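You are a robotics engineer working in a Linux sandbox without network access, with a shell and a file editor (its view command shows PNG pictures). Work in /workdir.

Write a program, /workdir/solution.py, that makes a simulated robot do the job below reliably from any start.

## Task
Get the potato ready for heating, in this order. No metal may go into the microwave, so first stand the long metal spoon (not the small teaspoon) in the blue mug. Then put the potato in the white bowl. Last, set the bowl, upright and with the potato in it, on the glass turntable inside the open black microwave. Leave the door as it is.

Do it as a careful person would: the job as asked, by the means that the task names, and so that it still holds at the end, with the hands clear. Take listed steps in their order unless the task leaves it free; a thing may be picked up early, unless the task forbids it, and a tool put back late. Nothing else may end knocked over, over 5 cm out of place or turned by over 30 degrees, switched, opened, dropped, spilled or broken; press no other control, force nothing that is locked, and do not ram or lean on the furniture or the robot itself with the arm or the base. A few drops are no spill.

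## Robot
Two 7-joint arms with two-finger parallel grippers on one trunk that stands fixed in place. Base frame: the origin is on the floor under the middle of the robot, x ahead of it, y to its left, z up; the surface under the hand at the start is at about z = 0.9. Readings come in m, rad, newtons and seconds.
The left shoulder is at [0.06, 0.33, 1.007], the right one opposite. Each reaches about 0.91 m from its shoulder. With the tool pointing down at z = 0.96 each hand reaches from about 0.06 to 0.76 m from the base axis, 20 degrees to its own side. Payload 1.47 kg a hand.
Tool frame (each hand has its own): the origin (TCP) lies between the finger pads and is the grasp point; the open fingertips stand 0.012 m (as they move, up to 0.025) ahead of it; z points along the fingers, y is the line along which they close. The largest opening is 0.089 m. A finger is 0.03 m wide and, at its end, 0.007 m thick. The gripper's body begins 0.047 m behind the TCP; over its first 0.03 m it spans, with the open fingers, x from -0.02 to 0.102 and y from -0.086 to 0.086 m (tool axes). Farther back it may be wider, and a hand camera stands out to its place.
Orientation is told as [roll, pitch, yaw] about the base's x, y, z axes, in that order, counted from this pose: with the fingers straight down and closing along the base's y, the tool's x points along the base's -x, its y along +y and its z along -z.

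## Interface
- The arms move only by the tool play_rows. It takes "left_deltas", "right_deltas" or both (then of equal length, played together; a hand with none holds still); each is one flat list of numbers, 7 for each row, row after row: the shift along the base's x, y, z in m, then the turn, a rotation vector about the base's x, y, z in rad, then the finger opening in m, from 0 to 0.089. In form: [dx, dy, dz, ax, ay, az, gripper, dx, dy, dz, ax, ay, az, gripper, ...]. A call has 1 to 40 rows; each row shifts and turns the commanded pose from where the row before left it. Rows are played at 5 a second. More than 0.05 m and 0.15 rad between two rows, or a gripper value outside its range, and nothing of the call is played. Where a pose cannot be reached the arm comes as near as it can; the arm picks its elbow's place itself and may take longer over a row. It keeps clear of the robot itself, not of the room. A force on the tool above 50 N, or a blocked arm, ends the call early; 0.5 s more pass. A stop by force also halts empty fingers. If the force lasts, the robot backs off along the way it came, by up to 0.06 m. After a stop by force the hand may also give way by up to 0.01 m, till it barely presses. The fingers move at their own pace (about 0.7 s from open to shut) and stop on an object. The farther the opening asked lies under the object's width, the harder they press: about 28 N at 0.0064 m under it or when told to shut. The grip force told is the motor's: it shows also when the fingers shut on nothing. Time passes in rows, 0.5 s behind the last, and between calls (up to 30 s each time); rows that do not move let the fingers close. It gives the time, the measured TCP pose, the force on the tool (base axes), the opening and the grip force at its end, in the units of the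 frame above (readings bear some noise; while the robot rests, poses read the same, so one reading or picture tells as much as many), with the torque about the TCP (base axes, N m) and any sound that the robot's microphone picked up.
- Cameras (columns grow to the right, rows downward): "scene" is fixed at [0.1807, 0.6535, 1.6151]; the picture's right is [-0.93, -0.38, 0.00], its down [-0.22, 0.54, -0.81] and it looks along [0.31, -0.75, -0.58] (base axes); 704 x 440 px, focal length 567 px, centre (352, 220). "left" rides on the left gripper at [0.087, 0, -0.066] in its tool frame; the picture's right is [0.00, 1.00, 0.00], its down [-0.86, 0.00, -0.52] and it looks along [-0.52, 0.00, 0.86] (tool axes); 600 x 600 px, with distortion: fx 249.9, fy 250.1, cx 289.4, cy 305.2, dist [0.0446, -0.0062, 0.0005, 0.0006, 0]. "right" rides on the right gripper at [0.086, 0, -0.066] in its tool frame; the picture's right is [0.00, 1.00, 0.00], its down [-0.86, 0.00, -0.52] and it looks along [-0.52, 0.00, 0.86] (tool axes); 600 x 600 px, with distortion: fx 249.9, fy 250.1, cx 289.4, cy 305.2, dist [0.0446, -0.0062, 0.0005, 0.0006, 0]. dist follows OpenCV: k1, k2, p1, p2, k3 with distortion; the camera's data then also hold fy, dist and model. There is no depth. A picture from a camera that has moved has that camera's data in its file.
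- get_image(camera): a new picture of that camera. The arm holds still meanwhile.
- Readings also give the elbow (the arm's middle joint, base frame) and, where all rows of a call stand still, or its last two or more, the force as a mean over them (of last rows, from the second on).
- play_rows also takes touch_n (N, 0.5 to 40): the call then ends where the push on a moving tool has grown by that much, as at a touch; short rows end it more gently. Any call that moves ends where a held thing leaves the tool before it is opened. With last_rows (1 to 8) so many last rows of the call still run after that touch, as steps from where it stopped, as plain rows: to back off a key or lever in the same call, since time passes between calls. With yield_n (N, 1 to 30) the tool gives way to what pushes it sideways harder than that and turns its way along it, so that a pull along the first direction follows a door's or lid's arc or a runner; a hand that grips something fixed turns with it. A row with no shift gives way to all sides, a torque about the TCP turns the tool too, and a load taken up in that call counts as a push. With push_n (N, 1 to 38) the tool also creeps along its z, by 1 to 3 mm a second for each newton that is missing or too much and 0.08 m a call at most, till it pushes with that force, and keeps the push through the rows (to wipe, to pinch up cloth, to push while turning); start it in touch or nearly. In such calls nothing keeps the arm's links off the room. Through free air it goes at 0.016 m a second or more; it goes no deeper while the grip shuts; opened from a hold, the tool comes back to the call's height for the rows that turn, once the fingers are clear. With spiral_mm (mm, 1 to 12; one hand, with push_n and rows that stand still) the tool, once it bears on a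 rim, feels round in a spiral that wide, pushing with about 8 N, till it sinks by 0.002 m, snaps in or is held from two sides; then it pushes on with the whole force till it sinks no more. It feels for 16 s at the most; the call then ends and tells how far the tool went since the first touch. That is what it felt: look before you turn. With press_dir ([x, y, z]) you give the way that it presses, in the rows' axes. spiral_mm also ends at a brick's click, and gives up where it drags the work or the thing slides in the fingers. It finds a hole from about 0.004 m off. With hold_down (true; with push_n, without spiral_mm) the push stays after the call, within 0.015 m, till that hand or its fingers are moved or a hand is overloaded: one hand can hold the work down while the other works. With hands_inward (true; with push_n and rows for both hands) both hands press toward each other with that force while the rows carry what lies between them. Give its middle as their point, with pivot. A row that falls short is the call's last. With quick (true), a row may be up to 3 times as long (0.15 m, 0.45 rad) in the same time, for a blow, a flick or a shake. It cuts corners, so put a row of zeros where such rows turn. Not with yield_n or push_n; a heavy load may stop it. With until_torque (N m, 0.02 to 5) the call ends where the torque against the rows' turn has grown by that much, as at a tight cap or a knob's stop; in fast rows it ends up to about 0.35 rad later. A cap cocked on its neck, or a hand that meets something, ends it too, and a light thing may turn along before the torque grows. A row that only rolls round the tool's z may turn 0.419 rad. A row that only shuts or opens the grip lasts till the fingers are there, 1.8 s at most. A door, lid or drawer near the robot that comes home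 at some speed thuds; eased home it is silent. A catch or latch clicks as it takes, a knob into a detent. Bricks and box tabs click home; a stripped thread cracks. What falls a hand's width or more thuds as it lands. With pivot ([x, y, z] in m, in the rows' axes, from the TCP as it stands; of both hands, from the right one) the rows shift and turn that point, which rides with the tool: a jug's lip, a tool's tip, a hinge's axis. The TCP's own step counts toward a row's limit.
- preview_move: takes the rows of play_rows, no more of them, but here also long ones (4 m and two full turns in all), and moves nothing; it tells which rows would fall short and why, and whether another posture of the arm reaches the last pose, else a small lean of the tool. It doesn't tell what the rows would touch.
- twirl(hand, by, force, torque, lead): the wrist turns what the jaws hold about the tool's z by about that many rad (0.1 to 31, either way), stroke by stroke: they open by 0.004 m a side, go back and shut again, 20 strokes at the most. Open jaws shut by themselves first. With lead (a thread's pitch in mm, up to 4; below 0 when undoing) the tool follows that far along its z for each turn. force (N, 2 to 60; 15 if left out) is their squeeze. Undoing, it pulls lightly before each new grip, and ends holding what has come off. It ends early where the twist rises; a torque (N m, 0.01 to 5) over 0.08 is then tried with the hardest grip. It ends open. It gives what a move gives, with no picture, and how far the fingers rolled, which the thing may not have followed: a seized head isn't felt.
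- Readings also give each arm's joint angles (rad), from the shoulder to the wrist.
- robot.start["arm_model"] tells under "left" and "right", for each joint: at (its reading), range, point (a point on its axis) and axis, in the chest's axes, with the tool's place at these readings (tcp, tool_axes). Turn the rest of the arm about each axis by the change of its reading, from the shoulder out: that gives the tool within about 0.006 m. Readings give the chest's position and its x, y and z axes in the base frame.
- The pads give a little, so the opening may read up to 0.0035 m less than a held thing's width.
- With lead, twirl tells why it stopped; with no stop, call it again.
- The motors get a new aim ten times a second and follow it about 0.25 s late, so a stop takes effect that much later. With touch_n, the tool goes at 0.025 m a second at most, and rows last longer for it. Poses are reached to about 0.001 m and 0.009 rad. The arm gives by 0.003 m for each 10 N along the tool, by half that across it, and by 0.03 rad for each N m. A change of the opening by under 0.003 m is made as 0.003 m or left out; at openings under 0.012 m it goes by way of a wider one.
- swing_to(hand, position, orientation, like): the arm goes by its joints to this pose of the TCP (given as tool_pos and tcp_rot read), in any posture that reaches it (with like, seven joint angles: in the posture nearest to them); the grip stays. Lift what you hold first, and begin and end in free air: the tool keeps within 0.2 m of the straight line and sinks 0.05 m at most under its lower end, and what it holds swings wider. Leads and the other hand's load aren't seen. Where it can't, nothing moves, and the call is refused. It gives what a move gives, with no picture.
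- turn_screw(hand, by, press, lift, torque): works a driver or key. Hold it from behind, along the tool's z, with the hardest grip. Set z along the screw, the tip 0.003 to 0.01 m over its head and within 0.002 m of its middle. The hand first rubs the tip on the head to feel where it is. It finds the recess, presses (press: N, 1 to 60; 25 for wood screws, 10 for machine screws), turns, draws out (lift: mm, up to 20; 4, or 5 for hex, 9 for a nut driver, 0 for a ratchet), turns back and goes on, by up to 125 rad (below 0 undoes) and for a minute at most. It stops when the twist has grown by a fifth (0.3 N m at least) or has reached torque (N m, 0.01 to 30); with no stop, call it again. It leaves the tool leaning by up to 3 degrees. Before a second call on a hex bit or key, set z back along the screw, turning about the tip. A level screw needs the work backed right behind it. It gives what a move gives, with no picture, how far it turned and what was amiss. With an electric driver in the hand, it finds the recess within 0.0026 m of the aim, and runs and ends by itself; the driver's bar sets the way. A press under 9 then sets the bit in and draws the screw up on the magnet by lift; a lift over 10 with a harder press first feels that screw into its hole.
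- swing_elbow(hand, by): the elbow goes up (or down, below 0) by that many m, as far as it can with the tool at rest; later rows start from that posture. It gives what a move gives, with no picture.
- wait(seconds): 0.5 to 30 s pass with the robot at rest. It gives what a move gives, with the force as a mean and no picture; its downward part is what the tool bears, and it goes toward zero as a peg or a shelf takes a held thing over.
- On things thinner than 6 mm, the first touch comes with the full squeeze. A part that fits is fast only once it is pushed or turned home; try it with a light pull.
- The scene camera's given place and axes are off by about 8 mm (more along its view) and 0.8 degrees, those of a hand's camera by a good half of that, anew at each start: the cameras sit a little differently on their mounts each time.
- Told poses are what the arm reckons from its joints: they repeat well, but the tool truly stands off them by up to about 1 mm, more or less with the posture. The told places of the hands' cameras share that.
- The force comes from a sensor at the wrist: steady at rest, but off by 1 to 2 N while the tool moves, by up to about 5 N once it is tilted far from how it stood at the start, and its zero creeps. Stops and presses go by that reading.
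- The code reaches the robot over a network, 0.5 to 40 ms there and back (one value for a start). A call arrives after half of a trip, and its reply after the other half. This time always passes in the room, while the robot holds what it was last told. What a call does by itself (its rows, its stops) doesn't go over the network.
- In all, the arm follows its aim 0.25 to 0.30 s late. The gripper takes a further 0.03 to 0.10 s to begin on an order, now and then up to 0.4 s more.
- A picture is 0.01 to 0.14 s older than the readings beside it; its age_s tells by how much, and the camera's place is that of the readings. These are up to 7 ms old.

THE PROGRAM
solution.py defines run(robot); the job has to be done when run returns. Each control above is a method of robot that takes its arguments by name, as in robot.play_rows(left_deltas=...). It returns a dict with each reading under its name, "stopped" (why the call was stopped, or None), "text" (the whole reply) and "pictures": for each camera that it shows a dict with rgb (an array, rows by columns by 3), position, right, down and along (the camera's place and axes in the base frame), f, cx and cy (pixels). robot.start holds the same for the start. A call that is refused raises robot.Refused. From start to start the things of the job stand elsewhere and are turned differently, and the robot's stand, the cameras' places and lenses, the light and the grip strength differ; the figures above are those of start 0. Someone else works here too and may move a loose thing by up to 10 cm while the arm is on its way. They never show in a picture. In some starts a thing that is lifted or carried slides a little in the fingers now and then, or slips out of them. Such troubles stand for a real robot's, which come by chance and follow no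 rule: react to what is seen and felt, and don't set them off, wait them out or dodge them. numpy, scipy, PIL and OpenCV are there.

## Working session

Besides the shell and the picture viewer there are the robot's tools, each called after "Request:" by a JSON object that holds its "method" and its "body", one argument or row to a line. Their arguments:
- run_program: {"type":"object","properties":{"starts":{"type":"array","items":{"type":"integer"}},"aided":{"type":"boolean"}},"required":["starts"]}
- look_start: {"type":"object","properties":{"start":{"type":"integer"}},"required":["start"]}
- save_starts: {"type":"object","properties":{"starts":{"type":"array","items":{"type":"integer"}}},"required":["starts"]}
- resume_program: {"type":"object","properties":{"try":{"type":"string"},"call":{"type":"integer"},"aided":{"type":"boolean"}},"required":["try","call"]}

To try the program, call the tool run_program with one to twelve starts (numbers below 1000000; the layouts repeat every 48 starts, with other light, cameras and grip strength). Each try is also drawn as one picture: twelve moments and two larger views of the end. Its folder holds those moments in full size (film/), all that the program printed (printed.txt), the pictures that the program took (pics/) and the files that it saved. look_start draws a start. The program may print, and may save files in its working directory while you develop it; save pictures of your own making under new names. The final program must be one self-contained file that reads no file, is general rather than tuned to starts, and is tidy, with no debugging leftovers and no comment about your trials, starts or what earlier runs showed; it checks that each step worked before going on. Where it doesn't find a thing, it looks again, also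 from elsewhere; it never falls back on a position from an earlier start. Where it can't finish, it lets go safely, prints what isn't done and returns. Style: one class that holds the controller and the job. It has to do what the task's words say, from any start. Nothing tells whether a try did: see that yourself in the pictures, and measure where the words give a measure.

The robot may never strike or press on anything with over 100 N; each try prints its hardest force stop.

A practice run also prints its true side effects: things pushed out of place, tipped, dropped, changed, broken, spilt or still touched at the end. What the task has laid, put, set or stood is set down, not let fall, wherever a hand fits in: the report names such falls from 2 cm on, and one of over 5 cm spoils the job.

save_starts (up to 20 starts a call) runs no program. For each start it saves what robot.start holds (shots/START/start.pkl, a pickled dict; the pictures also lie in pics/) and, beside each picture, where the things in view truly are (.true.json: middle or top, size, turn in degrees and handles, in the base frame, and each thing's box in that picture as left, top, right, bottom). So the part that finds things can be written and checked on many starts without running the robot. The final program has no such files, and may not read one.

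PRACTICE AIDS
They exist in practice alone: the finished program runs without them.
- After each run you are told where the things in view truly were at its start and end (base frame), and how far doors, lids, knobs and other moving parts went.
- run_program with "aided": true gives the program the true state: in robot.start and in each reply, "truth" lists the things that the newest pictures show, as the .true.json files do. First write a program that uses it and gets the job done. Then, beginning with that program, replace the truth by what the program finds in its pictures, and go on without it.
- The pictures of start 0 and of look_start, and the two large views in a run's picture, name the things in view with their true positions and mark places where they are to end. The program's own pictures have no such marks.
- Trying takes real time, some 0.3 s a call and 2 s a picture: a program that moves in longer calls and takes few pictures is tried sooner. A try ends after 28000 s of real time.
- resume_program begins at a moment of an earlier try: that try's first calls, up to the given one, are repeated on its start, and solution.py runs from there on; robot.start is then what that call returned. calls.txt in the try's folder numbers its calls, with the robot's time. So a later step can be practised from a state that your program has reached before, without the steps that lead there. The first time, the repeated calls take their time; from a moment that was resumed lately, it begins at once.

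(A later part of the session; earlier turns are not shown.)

```bash
cd /workdir && wc -l src/*.py && cat src/build_dev.sh && cat src/a_head.py
```

```text
   249 src/a_head.py
   284 src/b_see.py
   356 src/c_motion.py
   416 src/d_job.py
    67 src/x_aid.py
   112 src/x_dev.py
   174 src/x_dev1.py
    41 src/x_hold.py
    38 src/x_hold2.py
   191 src/x_probe.py
   198 src/x_probe2.py
  2126 total
cd /workdir/src; cat a_head.py b_see.py c_motion.py d_job.py x_dev.py > ../solution.py
"""Stand the spoon in the mug, put the potato in the bowl, set the bowl in the microwave.

The right hand does the work; the left hand holds its camera over the counter. Each move is
tried first on a model of the arm and of what the cameras have found.
"""
import itertools
from types import SimpleNamespace as Record

import cv2
import numpy as np
from scipy import ndimage, optimize
from scipy.spatial.transform import Rotation

UP = np.array([0.0, 0.0, 1.0])
HAND_DOWN = np.diag([-1.0, 1.0, -1.0])
WIDE = 0.089
COUNTER = 0.9

# The things, in m. Profiles are (radius, height); the spoon's is (way from the tip, half width, height).
BOWL_RADIUS, BOWL_HEIGHT, BOWL_FLOOR = 0.075, 0.068, 0.009
BOWL_PROFILE = [(0.028, 0), (0.045, 0.014), (0.0573, 0.025), (0.0657, 0.037), (0.0715, 0.049), (0.0752, 0.0685)]
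BOWL_WALL = np.array([(0, 0.005), (0.028, 0.005), (0.042, 0.015), (0.053, 0.025), (0.061, 0.037), (0.0665, 0.049),
                      (0.0725, 0.066)])
MUG_RADIUS, MUG_HEIGHT, MUG_FLOOR, MUG_HANDLE = 0.0394, 0.096, 0.008, 0.077
POTATO_HALF = np.array([0.0455, 0.033, 0.0265])
SPOON_PROFILE = np.array([(0, 0, 0), (2, 7, 0), (7, 11.8, 0), (15, 15.9, 0.4), (25, 18.9, 0.6), (35, 19.8, 1), (44, 17.9, 1),
                          (51, 14.3, 1.3), (56, 8.9, 1.4), (60, 2.4, 3.4), (72, 2.1, 7), (85, 2.8, 6.5), (105, 3.4, 5.8),
                          (135, 5.2, -1.3), (165, 6.2, -3.3), (182, 6.6, -1.2), (187, 5.3, -0.3), (189, 0, 0)]) / 1000
SPOON_TIP, SPOON_END = np.array([-0.15, 0, 0]), np.array([0.039, 0, 0])  # from where it is gripped

# Ways for the spoon to lean in the mug: to which side of the hand's heading, how far, and the drawback.
MUG_LEANS = [(0, 30, 0), (45, 22, 0.004), (-45, 22, 0.004), (90, 15, 0.007), (-90, 15, 0.007), (0, 6, 0.008), (180, 10, 0.01)]

# The hand at the bowl's rim: the fingers' pitch and outward lean, the TCP out from and above the bowl's foot,
# the opening, and the hand's heading in the microwave, where the low ceiling leaves little choice.
RIM_PITCH, RIM_FLARE, RIM_OUT, RIM_UP, RIM_OPENING, RIM_ENTRY = 60, 28, 0.0645, 0.051, 0.03, 60

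# The bowl is carried so high over the counter, to a place so far before the turntable's middle.
CARRY, PORCH = 0.025, -0.26

# How far a hand's camera may sit off its told place and axes.
MOUNT_DOUBT = np.array([0.005, 0.005, 0.005, 0.006, 0.006, 0.006])

# The microwave in its own frame: origin under the turntable's middle, x inward, y to the left.
OVEN_FRONT, OVEN_BACK, OVEN_SIDE = -0.144, 0.135, 0.155
OVEN_FLOOR, OVEN_CEILING, TURNTABLE = COUNTER + 0.0476, COUNTER + 0.2485, COUNTER + 0.065
TURNTABLE_RADIUS = 0.125
DOOR_HINGE, DOOR_LENGTH, DOOR_ANGLE = (-0.1555, 0.176), 0.378, 169.5

# Capsules round the right arm's links, all joints at zero, from the shoulder: joint, ends, radius.
LINKS = [(1, (0, 0.07, 0), (0, 0.07, 0.13), 0.056),
         (1, (0, 0.07, 0.13), (0, -0.005, 0.135), 0.056),
         (2, (0, 0, 0.19), (0.052, 0.025, 0.293), 0.055),
         (3, (0.052, -0.068, 0.293), (-0.025, -0.065, 0.37), 0.052),
         (3, (-0.025, -0.065, 0.37), (-0.025, 0.005, 0.38), 0.052),
         (4, (-0.025, 0, 0.44), (-0.025, -0.06, 0.55), 0.043),
         (4, (-0.025, -0.06, 0.55), (-0.025, -0.06, 0.636), 0.047),
         (5, (-0.025, 0.015, 0.636), (-0.101, 0, 0.636), 0.047),
         (6, (-0.101, 0, 0.65), (-0.101, 0, 0.69), 0.040)]


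class Setback(Exception):
    """A step has not worked."""


# ---------------------------------------------------------------- geometry

def norm(v):
    return np.linalg.norm(v, axis=-1)


def unit(v):
    v = np.asarray(v, float)
    return v / norm(v)[..., None]


def turn(axis, degrees):
    """The rotation matrix, or one for each of several angles."""
    return Rotation.from_rotvec(np.multiply.outer(np.radians(degrees), unit(axis))).as_matrix()


def level(degrees):
    """The horizontal unit vector with this heading."""
    return np.array([np.cos(np.radians(degrees)), np.sin(np.radians(degrees)), 0.0])


def heading_of(v):
    return float(np.degrees(np.arctan2(v[1], v[0])))


def at_height(point, z):
    return point * [1, 1, 0] + z * UP


def axes(z, x):
    """The rotation matrix with this z axis and its x axis nearest to x."""
    z = unit(z)
    x = unit(x - z * (z @ x))
    return np.column_stack([x, np.cross(z, x), z])


def hand_axes(heading, tilt=0.0, roll=0.0):
    """Fingers down, tilted toward the heading and rolled to its left; the camera is behind."""
    return turn(UP, heading) @ turn([0, -1, 0], tilt) @ turn([1, 0, 0], roll) @ HAND_DOWN


def heading_at(pose):
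    return heading_of(pose[1][:, 0])


def apart(first, second):
    """The distance between two places, seen from above."""
    return norm(first[..., :2] - second[..., :2])


def raised(pose, by):
    return pose[0] + by * UP, pose[1]


def drawn_back(pose, by):
    return pose[0] - by * pose[1][:, 2], pose[1]


def turn_between(first, second):
    return Rotation.from_matrix(second @ np.swapaxes(first, -1, -2)).as_rotvec()


def placed(points, pose):
    """Points given in the axes of a pose (place, rotation matrix), or of each of several, in the axes outside."""
    place, rotation = pose
    return points @ np.swapaxes(rotation, -1, -2) + (place if place.ndim == 1 else place[:, None])


def joined(outer, inner):
    """A pose that is given in the axes of another, in the axes outside."""
    return placed(inner[0], outer), outer[1] @ inner[1]


def inverse(pose):
    return -pose[0] @ pose[1], pose[1].T


def nudged(pose, twist):
    """The pose after a shift and a turn in its own axes."""
    return joined(pose, (twist[:3], cv2.Rodrigues(twist[3:])[0]))


def in_steps(poses, shift=0.012, angle=0.08):
    """Poses along the straight legs between the given ones, both ends included."""
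    steps = [poses[0]]
    for (p, r), (q, s) in zip(poses, poses[1:]):
        twist = turn_between(r, s)
        count = max(1, int(np.ceil(max(norm(q - p) / shift, norm(twist) / angle))))
        shares = np.arange(1, count + 1) / count
        turns = Rotation.from_rotvec(np.outer(shares, twist)).as_matrix()
        steps += [(p + share * (q - p), t @ r) for share, t in zip(shares, turns)]
    return steps


def ring(radius, count):
    angles = np.linspace(0, 2 * np.pi, count, endpoint=False)
    return radius * np.column_stack([np.cos(angles), np.sin(angles), np.zeros(count)])


def lathe(profile, count):
    return np.vstack([ring(radius, count) + height * UP for radius, height in profile])


def grid(*ranges):
    return np.array(list(itertools.product(*ranges)), float)


def finger_points(opening):
    """Points on the left finger, in tool axes: on its pad, and on the links behind."""
    crank = np.arcsin((opening / 2 - 0.009) / 0.055)
    tip, inner = 0.055 * np.cos(crank) - 0.030, opening / 2
    knuckle = [0.035 + 0.057 * np.sin(crank + 0.42), -0.091 + 0.057 * np.cos(crank + 0.42)]
    pad = np.vstack([grid([-0.016, 0, 0.016], [inner, inner + 0.007], tip - np.linspace(0, 0.038, 5)),
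                     grid([-0.01, 0.01], [inner + 0.014], tip - np.linspace(0.009, 0.04, 4))])
    links = [np.linspace([x * 0.014, inner + 0.014, tip - 0.04], [x * 0.008, *knuckle], 5) for x in (-1, 1)]
    return pad, np.vstack(links + [np.linspace([0, *knuckle], [0, 0.05, -0.085], 3)])


def hand_parts(opening):
    """The convex parts of a hand that its own camera sees."""
    pad, links = finger_points(opening)
    links = np.vstack([links, grid([0.016], [opening / 2], [-0.015]), grid([0.016], [0.01], [-0.05])])
    body = grid([0.029], [-0.035, 0.035], [-0.047]), grid([0.032], [-0.052, 0.052], [-0.055, -0.085])
    return [pad, links, pad * [1, -1, 1], links * [1, -1, 1], np.vstack(body)]


def hand_points(opening):
    """Points on the outside of the hand, in tool axes, at this opening."""
    finger = np.vstack(finger_points(opening))
    body = [grid([-0.02, 0, 0.026], np.linspace(-0.044, 0.044, 5), [-0.047])]
    circle = ring(1, 20)
    for share in np.linspace(0.05, 1, 8):
        x, y, _ = (np.sign(circle) * np.abs(circle) ** (0.35 + 0.3 * share)).T
        x = x * np.where(x > 0, min(0.028 + 0.014 * share, 0.037), 0.021 + 0.016 * share)
        body.append(np.column_stack([x, y * (0.051 - 0.006 * share ** 3), 0 * x - 0.047 - 0.093 * share]))
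    body += [ring(0.038, 14) - z * UP for z in np.linspace(0.155, 0.215, 5)]
    body.append(grid([-0.048], [-0.016, 0, 0.016], np.linspace(-0.12, -0.08, 5)))
    body.append(grid([-0.01, 0.01], [-0.053], [-0.172, -0.15]))
    camera = grid([-0.0135, 0, 0.0135], [-0.014, 0, 0.014], [-0.024, -0.012, 0]) @ axes(
        [-0.517, 0, 0.856], np.array([1.0, 0, 0])).T + [0.087, 0, -0.066]
    strut = np.linspace([0.037, 0, -0.118], [0.087, 0, -0.085], 5)
    return np.vstack([finger, finger * [1, -1, 1], *body, camera, strut])


# ---------------------------------------------------------------- solids, as distance functions

def box(origin, heading, low, high):
    frame, middle, half = turn(UP, heading), np.add(high, low) / 2, np.subtract(high, low) / 2

    def distance(points):
        outside = np.abs((points - origin) @ frame - middle) - half
        return norm(np.maximum(outside, 0)) + np.minimum(outside.max(-1), 0)
    return distance


def cylinder(centre, radius, top):
    def distance(points):
        side, above = norm(points[..., :2] - centre[:2]) - radius, points[..., 2] - top
        return np.hypot(np.maximum(side, 0), np.maximum(above, 0)) + np.minimum(np.maximum(side, above), 0)
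    return distance


def capsule(first, second, radius):
    def distance(points):
        share = np.clip((points - first) @ (second - first) / norm(second - first) ** 2, 0, 1)
        return norm(points - first - share[..., None] * (second - first)) - radius
    return distance


def balls(centres, radii):
    def distance(points):
        squares = (points ** 2).sum(-1)[..., None] - 2 * points @ centres.T + (centres ** 2).sum(-1)
        return (np.sqrt(np.maximum(squares, 0)) - radii).min(-1)
    return distance


def bowl_shell(foot):
    pieces = [capsule(a, b, 0.0025) for a, b in zip(BOWL_WALL, BOWL_WALL[1:])]

    def distance(points):
        section = np.stack([norm(points[..., :2] - foot[:2]), points[..., 2] - foot[2]], -1)
        return np.min([piece(section) for piece in pieces], axis=0)
    return distance
```

```bash
cd /workdir && cat src/b_see.py
```

```text
# ---------------------------------------------------------------- how the things look

def opening_points(margin, count):
    """Points round the microwave's opening, this far outside it."""
    corners = [(OVEN_FRONT, y * (OVEN_SIDE + margin), z) for y, z in (
        (-1, OVEN_FLOOR - margin), (1, OVEN_FLOOR - margin), (1, OVEN_CEILING + margin), (-1, OVEN_CEILING + margin))]
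    return np.vstack([np.linspace(a, b, count, endpoint=False) for a, b in zip(corners, corners[1:] + corners[:1])])


def spoon_points(rows):
    """The edge of the spoon, as far as so many rows of its profile go."""
    side = SPOON_PROFILE[:rows] + SPOON_TIP
    return np.vstack([side[:0:-1] * [1, -1, 1], side])


def potato_points():
    ball = lathe([(np.cos(angle), np.sin(angle)) for angle in np.linspace(-1.4, 1.4, 11)], 24)
    return POTATO_HALF * ball / ((np.abs(ball) ** 2.25).sum(1, keepdims=True)) ** (1 / 2.25)


# points: its outline, or a cloud whose hull that is; colour: what it has more of than the things round it;
# inner, outer: pairs of points on and off it; sign: a colour that these points have to show at least so much;
# play: how far a fit may shift and turn it, in its own axes; slack: how far its edges may lie off the outline.
SHAPES = {
    "oven": Record(points=opening_points(0, 1), convex=True, colour="light", sign=None, slack=0.002,
                   inner=opening_points(-0.011, 10), outer=opening_points(0.011, 10), play=(0.02, 0.02, 0, 0, 0, 0.1)),
    "bowl": Record(points=lathe(BOWL_PROFILE, 48), convex=True, colour="white", sign=None, slack=0.0015,
                   inner=lathe([(0.067, BOWL_HEIGHT)], 32), outer=lathe([(0.084, BOWL_HEIGHT)], 32), play=(0.02, 0.02, 0, 0, 0, 0)),
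    "mug": Record(points=lathe([(0.0375, 0.003), (MUG_RADIUS, MUG_HEIGHT)], 36), convex=True, colour=None, slack=0.0015,
                  sign=("blue", lathe([(0.039, 0.02), (0.039, 0.07), (0.055, 0.07)], 32), 0.02),
                  inner=lathe([(0.034, MUG_HEIGHT)], 24), outer=lathe([(0.047, MUG_HEIGHT)], 24), play=(0.02, 0.02, 0, 0, 0, 0)),
    "potato": Record(points=potato_points(), convex=True, colour="yellow", slack=0.004,
                     sign=("yellow", lathe([(0.01, 0.015), (0.02, 0.01)], 12), 0.25),
                     inner=ring(0.7, 20) * POTATO_HALF, outer=ring(1.35, 20) * POTATO_HALF, play=(0.02, 0.02, 0, 0, 0, 0.5)),
    "spoon": Record(points=spoon_points(18), convex=False, colour=None, sign=None, slack=0.0012, inner=None,
                    play=(0.006, 0.006, 0.002, 0.1, 0.03, 0.06)),
    "held spoon": Record(points=spoon_points(11), convex=False, colour=None, sign=None, slack=0.0006, inner=None,
                         play=(0.008, 0.002, 0.008, 0.08, 0.1, 0.03)),
}


# ---------------------------------------------------------------- pictures

def view_of(picture, mount, hidden):
    """A hand camera's picture freed of distortion, with maps of its colours, of its edges and of what is not hidden."""
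    focal, centre = np.array([picture["f"], picture["fy"]]), np.array([picture["cx"], picture["cy"]])
    lens = np.vstack([np.column_stack([np.diag(focal), centre]), UP])
    maps = cv2.initUndistortRectifyMap(lens, np.array(picture["dist"]), None, lens, picture["rgb"].shape[1::-1], cv2.CV_32FC1)
    rgb = cv2.remap(picture["rgb"].astype(np.float32), *maps, cv2.INTER_LINEAR, borderMode=cv2.BORDER_REPLICATE)
    rgb = cv2.GaussianBlur(rgb, (0, 0), 0.6)
    frame = Rotation.from_matrix(np.column_stack([picture[name] for name in ("right", "down", "along")])).as_matrix()
    view = Record(rgb=rgb, colours=colours_of(rgb), grain=grain_of(rgb), focal=focal, centre=centre, mount=mount,
                  pose=(np.array(picture["position"]), frame), blocks=[])
    clear = cv2.remap(np.ones(rgb.shape[:2], np.uint8), *maps, cv2.INTER_NEAREST)
    for part in hidden:
        cv2.fillConvexPoly(clear, cv2.convexHull(np.clip(project(view, part), -3000, 3000).astype(np.int32)), 0)
    view.clear = cv2.erode(clear, np.ones((9, 9)), borderValue=0)
    return view


def colours_of(rgb):
    logs = np.log(cv2.GaussianBlur(rgb, (0, 0), 1.0) + 8)
    light = logs.mean(-1)
    tint = logs - light[..., None]
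    cast = np.median(tint, axis=(0, 1)) * np.clip((5.6 - light[..., None]) / 0.45, 0, 1)  # highlights lose the cast
    red, green, blue = np.moveaxis(tint - cast, -1, 0)
    yellow = np.clip((np.minimum((red + green) / 2, red) - blue - 0.1) / 0.25, 0, 1)
    blue = np.clip((blue - red - 0.15) / 0.5, 0, 1)
    return {"light": light, "blue": blue, "yellow": yellow, "white": light - blue - 0.5 * yellow}


def grain_of(rgb):
    """At each pixel the direction across its edge, as a vector of twice the angle; clear edges have length 1."""
    across, down = (cv2.Sobel(np.sqrt(rgb + 20), cv2.CV_32F, *order) / 8 for order in ((1, 0), (0, 1)))
    grain = np.dstack([(across ** 2 - down ** 2).sum(-1), 2 * (across * down).sum(-1)])
    return grain / ((across ** 2 + down ** 2).sum(-1)[..., None] + 0.05)


def doubled(directions):
    across, down = np.moveaxis(directions, -1, 0)
    return np.stack([across ** 2 - down ** 2, 2 * across * down], -1)


def eye(view):
    """The camera's pose, with the error of its mount allowed for."""
    return nudged(view.pose, view.mount)


def project(view, points):
    local = placed(points, inverse(eye(view)))
    return local[..., :2] / np.maximum(local[..., 2:], 0.002) * view.focal + view.centre


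def pixels_for(view, length, place):
    """How many pixels this length takes up at this place."""
    return length * view.focal[0] / max(placed(place, inverse(eye(view)))[2], 0.08)


def sample(image, pixels):
    flat = np.clip(pixels, -1000, 2000).astype(np.float32).reshape(-1, pixels.shape[-2], 2)
    return cv2.remap(image, flat, None, cv2.INTER_LINEAR).reshape(pixels.shape[:-1] + image.shape[2:])


def in_sight(view, points, name):
    """Which of these points of the named thing the camera sees."""
    seen = sample(view.clear, project(view, points)) > 0
    rays = points + np.linspace(0.03, 0.85, 30)[:, None, None] * (eye(view)[0] - points)
    for other, solid in view.blocks:
        if other != name:
            seen &= solid(rays).min(0) > 0
    return seen


# ---------------------------------------------------------------- finding a shape in pictures

def likeness(view, shape, poses):
    """How well the shape matches the picture at each of many poses, roughly."""
    if shape.inner is None:
        stations = np.linspace(0, len(shape.points) - 1, 40)
        path = np.column_stack([np.interp(stations, np.arange(len(shape.points)), values) for values in shape.points.T])
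        ends = project(view, placed(path, poses))
        middles, legs = (ends[:, 1:] + ends[:, :-1]) / 2, np.diff(ends, axis=1)
        grain = sample(cv2.GaussianBlur(view.grain, (0, 0), max(1, pixels_for(view, 0.001, poses[0].mean(0)))), middles)
        match = -(grain * doubled(unit(legs + 1e-9))).sum(-1) * sample(view.clear, middles)
        weights = np.sqrt(norm(np.diff(path, axis=0)))
        return match @ weights / weights.sum()
    inner, outer = project(view, placed(shape.inner, poses)), project(view, placed(shape.outer, poses))
    shade = view.colours[shape.colour or "light"]
    match = np.clip(sample(shade, inner) - sample(shade, outer), -0.6, 0.6) * sample(view.clear, inner) * sample(view.clear, outer)
    return match.mean(1)


def signs(view, shape, poses):
    """How fully the thing's telling colour shows at a pose, or at each of many: from 0 to 1."""
    if shape.sign is None:
        return 1.0
    colour, points, needed = shape.sign
    return np.minimum(sample(view.colours[colour] * view.clear, project(view, placed(points, poses))).mean(-1) / needed, 1)


def outline(view, shape, pose, count=64):
    """Evenly spread places on the outline of a shape, as points in its own axes, and their outward normals in the picture."""
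    cloud = placed(shape.points, pose)
    pixels, rays = project(view, cloud), unit(cloud - eye(view)[0])
    first = cv2.convexHull(pixels.astype(np.float32), returnPoints=False).ravel() if shape.convex else np.arange(len(cloud))
    second = np.roll(first, -1)
    area = np.sum(pixels[first, 0] * pixels[second, 1] - pixels[first, 1] * pixels[second, 0])
    way = np.append(0, np.cumsum(norm(rays[second] - rays[first]) + 1e-9))
    legs, shares = np.divmod(np.interp((np.arange(count) + 0.5) / count * way[-1], way, np.arange(len(way))), 1)
    first, second = first[legs.astype(int)], second[legs.astype(int)]
    points = shape.points[first] + shares[:, None] * (shape.points[second] - shape.points[first])
    return points, unit(pixels[second] - pixels[first] + 1e-9)[:, ::-1] * [1, -1] * (1 if area > 0 else -1)


def edges(view, name, pose, reach):
    """The likeliest edge within reach of each place on a thing's outline, and how clear it is (0 to 1)."""
    shape = SHAPES[name]
    points, normals = outline(view, shape, pose)
    pixels, seen = project(view, placed(points, pose)), in_sight(view, placed(points, pose), name)
    reach = np.clip(round(pixels_for(view, reach, placed(points.mean(0), pose))), 2, 20)
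    offsets = np.arange(-reach - 3, reach + 3.1, 0.5)
    lines = pixels[:, None] + offsets[:, None] * normals[:, None]
    rgb = np.mean([sample(view.rgb, lines + side * normals[:, None, ::-1] * [1, -1]) for side in (-1, 0, 1)], axis=0)
    change = norm(rgb[:, 8:-4] - rgb[:, 4:-8]) / np.sqrt(rgb[:, 6:-6].mean(-1) + 20)
    facing = (unit(sample(view.grain, lines[:, 6:-6]) + 1e-9) * doubled(normals)[:, None]).sum(-1)
    peaks = change * (change >= ndimage.maximum_filter1d(change, 3)) * np.clip(4 * facing - 2.5, 0, 1)
    if shape.colour:
        shade = sample(view.colours[shape.colour], lines)
        peaks *= np.clip((shade[:, :-12] - shade[:, 12:]) / 0.25, 0, 1)
    offsets = offsets[6:-6]
    best = np.argmax(np.sqrt(peaks) * np.exp(-0.5 * (offsets / reach) ** 2), axis=1)
    near = change ** 2 * (np.abs(offsets - offsets[best, None]) < 1.1) + 1e-9
    strength = peaks[np.arange(len(best)), best] ** 2
    return Record(view=view, points=points, normals=normals, seen=seen, reach=reach, weights=seen * strength / (strength + 0.7),
                  pixels=pixels + (near @ offsets / near.sum(1))[:, None] * normals)


def misses(found, pose):
    """By how many pixels the outline of a thing at this pose misses the edges found."""
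    return ((project(found.view, placed(found.points, pose)) - found.pixels) * found.normals).sum(1)


def fitted(views, name, start):
    """Fit a shape to the edges near this pose. Tell how much of its outline is in sight, and what share of that lies on edges."""
    shape = SHAPES[name]
    play, steps = np.array(shape.play), np.zeros(6)
    for reach in (0.012, 0.006, 0.003, 0.003):
        found = [edges(view, name, nudged(start, play * steps), reach) for view in views]
        for _ in range(3):
            trials = [nudged(start, play * (steps + step)) for step in np.vstack([np.zeros(6), 1e-3 * np.eye(6)])]
            errors = np.array([np.concatenate([misses(part, pose) for part in found]) for pose in trials])
            scales = np.concatenate([np.full(len(part.seen), part.reach / 3) for part in found])
            weights = np.concatenate([part.weights for part in found]) / (1 + (errors[0] / scales) ** 2)
            slopes = (errors[1:] - errors[0]) * 1e3
            steps -= np.linalg.solve(slopes * weights @ slopes.T + 6 * np.eye(6), slopes * weights @ errors[0] + 6 * steps)
    pose = nudged(start, play * steps)
    hits = [part.weights / (1 + (misses(part, pose) / max(1.2, pixels_for(part.view, shape.slack, pose[0]))) ** 4) for part in found]
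    seen, matched = sum(part.seen.mean() for part in found), sum(part.mean() for part in hits)
    share = max(signs(view, shape, pose) for view in views) * matched / (seen + 0.05)
    return Record(pose=pose, edges=found, seen=seen, share=share)


def search(views, name, poses, count=5):
    """Fit the shape from the few most promising of many poses."""
    shape, scores = SHAPES[name], []
    for first in range(0, len(poses[0]), 8000):
        part = poses[0][first:first + 8000], poses[1][first:first + 8000]
        scores.append(sum(likeness(view, shape, part) for view in views) * np.max([signs(view, shape, part) for view in views], axis=0))
    scores, corners, fits = np.concatenate(scores), placed(shape.points[[0, len(shape.points) // 2]], poses), []
    for _ in range(count):
        best = np.argmax(scores)
        if scores[best] > 0.03:
            fits.append(fitted(views, name, (poses[0][best], poses[1][best])))
        scores[norm(corners - corners[best]).max(1) < 0.015] = 0
    return fits


def floor_grid(xs, ys, step, z):
    return grid(np.arange(*xs, step), np.arange(*ys, step), [z])


def upright_poses(places, headings=(0,)):
    return np.repeat(places, len(headings), axis=0), turn(UP, np.tile(np.array(headings, float), len(places)))


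def mug_handle(views, foot):
    """The heading of the mug's handle: that which best explains the blue beside the mug."""
    angles, poses = np.radians(np.arange(-60, 61, 15)), upright_poses(foot[None], range(0, 360, 4))
    loop = np.column_stack([0.045 + 0.027 * np.cos(angles), 0 * angles, 0.052 + 0.028 * np.sin(angles)])
    scores = 0
    for view in views:
        beside = view.clear.copy()
        body = project(view, foot + SHAPES["mug"].points * [1.1, 1.1, 1])
        cv2.fillConvexPoly(beside, cv2.convexHull(np.clip(body, -3000, 3000).astype(np.int32)), 0)
        scores += sample(beside * (cv2.dilate(view.colours["blue"], np.ones((3, 3))) - 0.4), project(view, placed(loop, poses))).sum(1)
    return 4 * np.argmax(scores)


def spoon_at(tips, headings, slopes, rolls=0):
    """The poses of a spoon with its tip at these places and its handle rising toward these headings."""
    turns = turn(UP, headings) @ turn([0, -1, 0], slopes) @ turn([1, 0, 0], rolls)
    return tips - turns @ SPOON_TIP, turns


def spoon_in_bowl(foot):
    """The ways for the spoon to lie with its head in the bowl and its handle on the rim."""
    along, across, headings = grid(np.arange(-0.051, 0, 0.006), np.arange(-0.02, 0.021, 0.004), np.arange(0, 360, 2)).T
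    heights = 0.008 + np.interp(np.hypot(along, across), *BOWL_WALL.T)
    slopes = np.degrees(np.arctan2(BOWL_HEIGHT + 0.002 - heights, np.sqrt(0.0735 ** 2 - across ** 2) - along))
    return spoon_at(foot + (turn(UP, headings) @ np.column_stack([along, across, heights])[..., None])[..., 0], headings, slopes)


def spoon_in_mug(foot):
    """The ways for the spoon to lean in the mug."""
    across, headings, slopes, rolls = grid([-0.012, 0, 0.012], np.arange(0, 360, 2), range(52, 71, 3), range(0, 360, 60)).T
    along = 0.034 - (MUG_HEIGHT - MUG_FLOOR) / np.tan(np.radians(slopes))
    tips = np.column_stack([along, across, 0 * along + MUG_FLOOR])
    return spoon_at(foot + (turn(UP, headings) @ tips[..., None])[..., 0], headings, slopes, rolls)


def handle_likeness(view, mug, poses):
    """At each of many poses of the spoon: how much of its handle would show, and how much shows as a thin rod."""
    ways = np.append(np.linspace(0.075, 0.183, 16), [0.203, 0.21, 0.217])
    path = np.column_stack([ways, 0 * ways, np.interp(ways, *SPOON_PROFILE.T[::2])]) + SPOON_TIP
    middles = project(view, placed(path, poses))
    length, width = middles[:, 15] - middles[:, 0], 1.5 + pixels_for(view, 0.008, poses[0].mean(0))
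    shade = np.sqrt(view.rgb + 20)
    own, left, right = (sample(shade, middles + side * width * unit(length)[:, None, ::-1] * [1, -1]) for side in (0, 1, -1))
    ridge = np.maximum(((own - left) * (own - right)).sum(-1), 0)
    clear = view.clear * (1 - view.colours["blue"])
    rim = project(view, mug + lathe([(MUG_RADIUS - 0.002, MUG_HEIGHT)], 36))
    cv2.polylines(clear, [np.round(rim).astype(np.int32)], True, 0, int(width))
    shown = sample(clear, middles) * np.minimum(norm(length) / 50, 1)[:, None] / 16
    return shown[:, :16].sum(1), (shown * ridge / (ridge + 0.6)) @ np.where(ways < 0.19, 1, -1.5)


def slid_poses(tool, held):
    """The ways for a thing to have slid between the pads from this pose in the hand."""
    table = grid(np.arange(-0.012, 0.04, 0.003), np.arange(-0.003, 0.004, 0.0015), np.arange(-0.012, 0.025, 0.004), np.arange(-50, 21, 1.5))
    turns = turn([0, 1, 0], table[:, 3])
    shifts = (turns @ held[1] @ (table[:, :3] * [-1, 1, -1])[..., None])[..., 0]
    return joined(tool, (held[0] + shifts, turns @ held[1]))
```

```bash
cd /workdir && cat src/c_motion.py
```

```text
# ---------------------------------------------------------------- the controller and the job

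class PotatoJob:
    def __init__(self, robot):
        self.robot = robot
        self.state = robot.start
        self.random = np.random.default_rng(0)
        self.arms = {hand: self.arm_at_zero(hand) for hand in ("left", "right")}
        self.opening = {"left": WIDE, "right": WIDE}
        self.mounts = {hand: np.zeros(6) for hand in self.arms}
        self.at = {}  # the poses of the things, as last seen
        self.spoon_in = None  # "bowl", "mug" or "counter"
        self.held = None  # what the right hand holds
        self.sightings = []  # fits from which the cameras' mounts are worked out, until something is touched
        self.first_reach = self.reach_to_the_right()

    # ------------------------------------------------------------ arm model

    def arm_at_zero(self, hand):
        """The arm's joint axes, tool and link spheres with all joints at zero."""
        model = self.robot.start["arm_model"][hand]
        chest = np.array(self.robot.start["chest position"])
        arm = Record(points=np.array(model["point"]) + chest, axes=unit(model["axis"]),
                     tcp=np.array(model["tcp"]) + chest, limits=np.array(model["range"]),
                     tool=Rotation.from_matrix(np.array(model["tool_axes"]).T).as_matrix())
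        zero = self.forward(arm, -np.array([model["at"]]))
        arm.points, arm.axes, arm.tcp, arm.tool = zero.points[0], zero.axes[0], zero.tcp[0], zero.tool[0]
        mirror = np.array([1, -1 if hand == "left" else 1, 1])
        arm.centres = arm.points[0] + mirror * np.vstack([np.linspace(a, b, 4) for _, a, b, _ in LINKS])
        arm.joint_of = np.repeat([link[0] for link in LINKS], 4)
        arm.radii = np.repeat([link[3] for link in LINKS], 4)
        return arm

    @staticmethod
    def forward(arm, postures):
        """Forward kinematics for many postures at once."""
        count = len(postures)
        own = Rotation.from_rotvec((postures[:, :, None] * arm.axes).reshape(-1, 3)).as_matrix()
        own = own.reshape(count, 7, 3, 3)
        turns, shifts = np.empty((count, 7, 3, 3)), np.empty((count, 7, 3))
        total, shift = np.eye(3), np.zeros(3)
        for joint, point in enumerate(arm.points):
            shift = shift + total @ point
            total = total @ own[:, joint]
            shift = shift - total @ point
            turns[:, joint], shifts[:, joint] = total, shift
        return Record(turns=turns, shifts=shifts, tcp=total @ arm.tcp + shift, tool=total @ arm.tool,
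                      points=np.einsum("njab,jb->nja", turns, arm.points) + shifts,
                      axes=np.einsum("njab,jb->nja", turns, arm.axes))

    @staticmethod
    def jacobian(chain):
        levers = np.cross(chain.axes, chain.tcp[:, None] - chain.points)
        return np.concatenate([levers, 0.3 * chain.axes], axis=2).transpose(0, 2, 1)

    def solve(self, hand, postures, pose, rounds):
        """Bring each posture to the pose by least joint motion, as the arm does; tell which got there."""
        arm = self.arms[hand]
        for left in range(rounds, -1, -1):
            chain = self.forward(arm, postures)
            error = np.hstack([pose[0] - chain.tcp, 0.3 * turn_between(chain.tool, pose[1])])
            if not left or norm(error).max() < 2e-4:
                break
            jacobian = self.jacobian(chain)
            across = jacobian.transpose(0, 2, 1)
            step = (across @ np.linalg.solve(jacobian @ across + 1e-4 * np.eye(6), error[..., None]))[..., 0]
            step *= np.minimum(1, 0.35 / (np.abs(step).max(1, keepdims=True) + 1e-9))
            postures = np.clip(postures + step, *arm.limits.T)
        return postures, norm(error) < 0.001

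    def postures_for(self, hand, pose):
        seeds = grid([-1.4, -0.7, 0, 0.7, 1.4], [0.2], [-1.2, -0.4, 0.4, 1.2], [1.7], [0], [1.4], [-2, 0, 2])
        postures, reached = self.solve(hand, np.vstack([self.joints(hand), seeds]), pose, 40)
        return postures[reached]

    def link_centres(self, hand, chain):
        arm = self.arms[hand]
        turns, shifts = chain.turns[:, arm.joint_of], chain.shifts[:, arm.joint_of]
        return np.einsum("nkab,kb->nka", turns, arm.centres) + shifts

    def reach_to_the_right(self):
        arm = self.arms["right"]
        centres = self.link_centres("right", self.forward(arm, self.joints("right")[None]))[0]
        return (centres[:, 1] - arm.radii).min()

    # ------------------------------------------------------------ room model

    def in_oven(self, x, y, z=0.0):
        return placed(np.array([x, y, z]), self.at["oven"])

    def inward(self):
        return heading_at(self.at["oven"])

    def solids(self, hand, ignore=()):
        """What the arm has to keep clear of, but for the things named in ignore."""
        origin = np.zeros(3)
        other = "left" if hand == "right" else "right"
        chain = self.forward(self.arms[other], self.joints(other)[None])
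        spots = np.array([[0, -0.05, -0.015], [0, 0.05, -0.015], [0, -0.045, -0.07], [0, 0.045, -0.07],
                          [0.075, 0, -0.08], [0, 0, -0.12]]) @ chain.tool[0].T + chain.tcp[0]
        found = {"post": cylinder(np.array([-0.1, 0.0]), 0.09, 2.0),
                 "other arm": balls(np.vstack([self.link_centres(other, chain)[0], spots]),
                                    np.append(self.arms[other].radii, [0.05] * len(spots)) + 0.015)}
        if "oven" not in self.at:
            found["unseen"] = box(origin, 0, (0.3, -2, 0), (2, 2, COUNTER + 0.255))
            found["unseen far"] = box(origin, 0, (0.62, -2, 0), (2, 2, 3))
            found["wall"] = lambda points: points[..., 1] - min(self.first_reach - 0.008, -0.48)
        else:
            found.update(self.oven_solids())
        if self.spoon_in is None:
            found["unseen low"] = box(origin, 0, (0.17, -0.45, 0), (0.7, 0.3, COUNTER + 0.12))
        for name, pose in self.at.items():
            if name == "bowl":
                found[name] = bowl_shell(pose[0])
            elif name == "mug":
                found[name] = cylinder(pose[0], MUG_RADIUS, COUNTER + MUG_HEIGHT)
                found["mug handle"] = box(pose[0], heading_at(pose), (0, -0.014, 0), (MUG_HANDLE, 0.014, 0.085))
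            elif name == "potato":
                found[name] = capsule(*placed(grid([-0.0165, 0.0165], [0], [0]), pose), 0.031)
            elif name == "spoon":
                found[name] = capsule(placed(SPOON_TIP, pose), placed(SPOON_END, pose), 0.018 if self.spoon_in == "mug" else 0.008)
        return {name: solid for name, solid in found.items() if name not in ignore}

    def oven_solids(self):
        """The microwave with its door, the counter, and the side wall that its back corner stands at."""
        place = (self.in_oven(0, 0), self.inward())
        top = COUNTER + 0.275
        corner = self.in_oven(0.14, -0.285)
        hinge = (self.in_oven(*DOOR_HINGE), self.inward() + DOOR_ANGLE)
        return {"counter": box(np.zeros(3), 0, (0.17, -2, 0), (2, 2, COUNTER)),
                "wall": lambda points: points[..., 1] - corner[1],
                "oven floor": box(*place, (OVEN_FRONT, -0.3, 0), (0.2, 0.18, OVEN_FLOOR)),
                "oven roof": box(*place, (OVEN_FRONT, -0.3, OVEN_CEILING - 0.005), (0.2, 0.18, top + 0.1)),
                "oven left": box(*place, (OVEN_FRONT, OVEN_SIDE - 0.004, 0), (0.2, 0.18, top)),
                "oven right": box(*place, (OVEN_FRONT, -0.3, 0), (0.2, -OVEN_SIDE, top)),
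                "oven back": box(*place, (OVEN_BACK, -0.3, 0), (0.2, 0.18, top)),
                "panel": box(*place, (OVEN_FRONT - 0.039, -0.3, 0), (0, -0.18, top)),
                "corner": box(at_height(corner, 0), 0, (-0.43, 0, 0), (0, 0.1, COUNTER + 0.17)),
                "turntable": cylinder(place[0], TURNTABLE_RADIUS, TURNTABLE + 0.007),
                "door": box(*hinge, (0, -0.025, 0), (DOOR_LENGTH, 0.017, top)),
                "latch": box(*hinge, (DOOR_LENGTH - 0.035, 0, COUNTER + 0.05), (DOOR_LENGTH, 0.032, top - 0.04))}

    @staticmethod
    def gaps(solids, points, radii=0.0):
        """For each set of points (second-last axis), the least distance to any of the solids."""
        low, high = points.min(-2), points.max(-2)
        middle, spread = (low + high) / 2, norm(high - low) / 2 + np.max(radii)
        least = np.full(len(points), 0.05)
        for solid in solids.values():
            near = solid(middle) - spread < least
            if near.any():
                least[near] = np.minimum(least[near], (solid(points[near]) - radii).min(-1))
        return least

    def outline(self, hand="right"):
        """Points on the hand and on what it holds, in tool axes."""
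        points = hand_points(self.state[hand + "_opening"])
        return points if hand == "left" or self.held is None else np.vstack([points, placed(self.held.points, self.held.pose)])

    def tool_gap(self, points, poses, ignore=(), hand="right"):
        """The least room that these points, given in tool axes, have on the way through the poses."""
        steps = in_steps(poses)
        places, turns = np.array([p for p, _ in steps]), np.array([r for _, r in steps])
        return self.gaps(self.solids(hand, ignore), points @ turns.transpose(0, 2, 1) + places[:, None]).min()

    def arm_gaps(self, hand, postures, solids, with_hand=False):
        """For each posture the least room of the links, against the solids, the arm itself and its stops."""
        arm = self.arms[hand]
        chain = self.forward(arm, postures)
        centres = self.link_centres(hand, chain)
        least = self.gaps(solids, centres, arm.radii)
        points = self.outline(hand) @ chain.tool.transpose(0, 2, 1) + chain.tcp[:, None]
        if with_hand:
            least = np.minimum(least, self.gaps(solids, points))
        inner, outer = arm.joint_of <= 2, np.flatnonzero(arm.joint_of >= 4)[4:]
        wrist = norm(centres[:, outer, None] - centres[:, None, inner]) - arm.radii[outer, None] - arm.radii[inner]
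        lens = chain.tool @ [0.09, 0, -0.08] + chain.tcp
        own = norm(centres[:, arm.joint_of <= 4] - lens[:, None]) - arm.radii[arm.joint_of <= 4] - 0.025
        base = cylinder(arm.points[0], 0.065, arm.points[0][2] + 0.05)
        stops = np.minimum(postures - arm.limits[:, 0], arm.limits[:, 1] - postures).min(1)
        stretch = postures[:, 3] - 0.45
        return np.min([least, 0.07 * stops, 0.07 * stretch, wrist.min((1, 2)), own.min(1), base(points[:, ::6]).min(1),
                       (base(centres[:, outer]) - arm.radii[outer]).min(1)], axis=0)

    def path_gaps(self, hand, postures, poses, ends=None):
        """For each starting posture, the links' least room on the way through the poses.

        It is -1 if the arm falls short, or arrives in none of the postures given as ends.
        """
        solids = self.solids(hand)
        least, alive = np.full(len(postures), 0.05), np.arange(len(postures))
        for pose in in_steps(poses, 0.025, 0.12):
            following, reached = self.solve(hand, postures, pose, 4)
            reached &= np.abs(following - postures).max(1) < 0.4
            room = np.where(reached, self.arm_gaps(hand, following, solids), -1)
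            least[alive] = np.minimum(least[alive], room)
            postures, alive = following[room > 0], alive[room > 0]
            if not len(alive):
                return least
        if ends is not None:
            least[alive[~(norm(postures[:, None] - ends) < 0.2).any(1)]] = -1
        return least

    def best_posture(self, hand, poses, ends=None):
        """The posture at the first pose from which the arm follows the others best, with its merit; or None."""
        postures = self.postures_for(hand, poses[0])
        room = self.path_gaps(hand, postures, poses, ends) if len(postures) else np.zeros(0)
        postures, room = postures[room > 0.01], room[room > 0.01]
        if not len(postures):
            return None
        merit = np.minimum(room, 0.025) - 0.001 * norm(postures - self.joints(hand)) - 0.002 * norm(postures[:, [0, 1, 2, 4]])
        return Record(joints=postures[np.argmax(merit)], merit=merit.max())

    def elbow_walks(self, hand, start, room):
        """Each row of postures that leads on from this one with the tool at rest and the links clear."""
        arm, solids = self.arms[hand], self.solids(hand)
        chain = self.forward(arm, start[None])
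        walks = [[start]]
        for sign in (1, -1):
            walk, way = [start], None
            for _ in range(36):
                idle = np.linalg.svd(self.jacobian(self.forward(arm, walk[-1][None]))[0])[2][-1]
                way = idle * (sign if way is None else np.sign(idle @ way))
                following, reached = self.solve(hand, (walk[-1] + 0.15 * way)[None], (chain.tcp[0], chain.tool[0]), 4)
                if not reached[0] or self.arm_gaps(hand, following, solids)[0] < room:
                    break
                walk = walk + [following[0]]
                walks.append(walk)
        return walks

    def postures_before(self, poses):
        """The right arm's postures at the first pose from which a turn of the elbow lets it follow the others."""
        postures, found = self.postures_for("right", poses[0]), np.zeros((0, 7))
        for posture in postures[self.path_gaps("right", postures, poses) > 0.01] if len(postures) else ():
            if not (norm(found - posture) < 0.2).any():
                found = np.vstack([found] + [walk[-1] for walk in self.elbow_walks("right", posture, 0.012)])
        return found

    # ------------------------------------------------------------ moving

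    def joints(self, hand):
        return np.array(self.state[hand + "_joint angles"])

    def pose(self, hand="right"):
        turned = Rotation.from_euler("xyz", self.state[hand + "_tcp_rot"]).as_matrix()
        return np.array(self.state[hand + "_tool_pos"]), turned @ HAND_DOWN

    def joint_route(self, hand, goal):
        """Postures that lead to the goal through free air, or None."""
        solids, start = self.solids(hand), self.joints(hand)
        arm = self.arms[hand]
        needed = min(0.015, self.arm_gaps(hand, np.array([start, goal]), solids, True).min() - 0.002)

        def free(first, second):
            line = np.linspace(first, second, int(np.abs(second - first).max() / 0.04) + 2)
            return all(self.arm_gaps(hand, part, solids, True).min() > needed for part in (line[::6], line))

        def higher(posture, by):
            chain = self.forward(arm, posture[None])
            return self.solve(hand, posture[None], (chain.tcp[0] + by * UP, chain.tool[0]), 12)[0][0]

        if free(start, goal):
            return [goal]
        ends = [(start, goal)] + [(higher(start, by), higher(goal, by)) for by in (0.06, 0.12, 0.2)]
        ends = [(a, b) for a, b in ends if free(start, a) and free(b, goal)]
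        for spread in np.linspace(0, 0.8, 40):
            for first, last in ends:
                middle = np.clip((first + last) / 2 + self.random.normal(0, spread, 7), *(0.95 * arm.limits.T))
                if free(first, middle) and free(middle, last):
                    return [first, middle, last, goal]
        return None

    def travel(self, hand, route):
        """Go through these postures, the tool by rows and the elbow by swings with the tool at rest."""
        route = [self.joints(hand)] + list(route)
        line = np.vstack([np.linspace(a, b, int(np.abs(b - a).max() / 0.1) + 2)[1:] for a, b in zip(route, route[1:])])
        chain = self.forward(self.arms[hand], line)
        posture, poses = route[0], []
        for index, goal in enumerate(line):
            poses.append((chain.tcp[index], chain.tool[index]))
            posture = self.solve(hand, posture[None], poses[-1], 4)[0][0]
            if self.astray(hand, posture, goal) > 1 or index == len(line) - 1:
                self.follow(poses, 0.24, hand)
                if self.astray(hand, self.joints(hand), goal) > 0.5:
                    self.set_elbow(hand, goal)
                posture, poses = self.joints(hand), []
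                if self.astray(hand, posture, goal) > 1.5:
                    return False
        return True

    def astray(self, hand, posture, goal):
        """How far two postures differ; 1 is as much as a planned way has room for."""
        centres = self.link_centres(hand, self.forward(self.arms[hand], np.array([posture, goal])))
        return max(norm(centres[0] - centres[1]).max() / 0.018, np.abs(posture - goal).max() / 0.4)

    def set_elbow(self, hand, posture):
        try:
            self.take(self.robot.swing_to(hand=hand, position=self.state[hand + "_tool_pos"],
                                          orientation=self.state[hand + "_tcp_rot"], like=posture.tolist()))
        except self.robot.Refused:
            pass

    def go_to(self, poses, hand="right", ends=None):
        """Bring the hand through free air to the first pose, in a posture that can follow the others."""
        for _ in range(3):
            here, outline = self.pose(hand), self.outline(hand)
            needed = min(0.015, *(self.tool_gap(outline, [end], hand=hand) - 0.002 for end in (here, poses[0])))
            if self.tool_gap(outline, [here, poses[0]], hand=hand) > needed and self.room_for(poses, hand, ends) > 0.012:
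                return self.follow(poses[:1], 0.12, hand)
            goal = self.best_posture(hand, poses, ends)
            route = None if goal is None else self.joint_route(hand, goal.joints)
            if route is None:
                return False
            if self.travel(hand, route) and self.room_for(poses, hand, ends) > 0.005:
                return True
        return False

    def free_the_elbow(self, poses):
        """Turn the right elbow, with the tool at rest, to where the arm follows the poses best; tell if it can."""
        walks = self.elbow_walks("right", self.joints("right"), 0.008)
        room = self.path_gaps("right", np.array([walk[-1] for walk in walks]), [self.pose()] + list(poses))
        best = np.argmax(np.minimum(room, 0.015) - 0.0002 * np.array([len(walk) for walk in walks]))
        for posture in walks[best][:0:-3][::-1]:
            self.set_elbow("right", posture)
        return self.room_for(poses) > 0.004

    def room_for(self, poses, hand="right", ends=None):
        return self.path_gaps(hand, self.joints(hand)[None], [self.pose(hand)] + list(poses), ends)[0]

    def take(self, reply, feeling=False):
        """Keep a move's readings. A stop is a setback, but for a touch that was felt for."""
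        self.state = reply
        if self.held and ("left the tool" in (reply["stopped"] or "") or reply["right_opening"] < self.held.width / 2):
            name, self.held = self.held.name, None
            raise Setback(f"the {name} has slipped out of the fingers")
        if reply["stopped"] and not feeling:
            raise Setback(reply["stopped"])

    def play(self, hand, rows, **options):
        self.take(self.robot.play_rows(**{hand + "_deltas": np.ravel(rows).tolist()}, **options), "touch_n" in options)
        return not self.state["stopped"]

    def follow(self, poses, speed=0.12, hand="right", **options):
        """Move the hand along straight legs through the poses; tell whether no touch ended it."""
        steps = in_steps([self.pose(hand)] + list(poses), speed / 5, min(0.14, 1.2 * speed))
        rows = [[*(q - p), *turn_between(r, s), self.opening[hand]] for (p, r), (q, s) in zip(steps, steps[1:])]
        return all(self.play(hand, rows[first:first + 40], **options) for first in range(0, len(rows), 40))

    def set_fingers(self, opening, rows=1):
        """Bring the right fingers to this opening, over so many rows; give the opening that they reach."""
        values = np.linspace(min(self.state["right_opening"], WIDE), opening, rows + 1)[1:]
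        self.opening["right"] = opening
        self.play("right", [[0] * 6 + [max(0.0, value)] for value in [*values, opening, opening]])
        return self.state["right_opening"]
```

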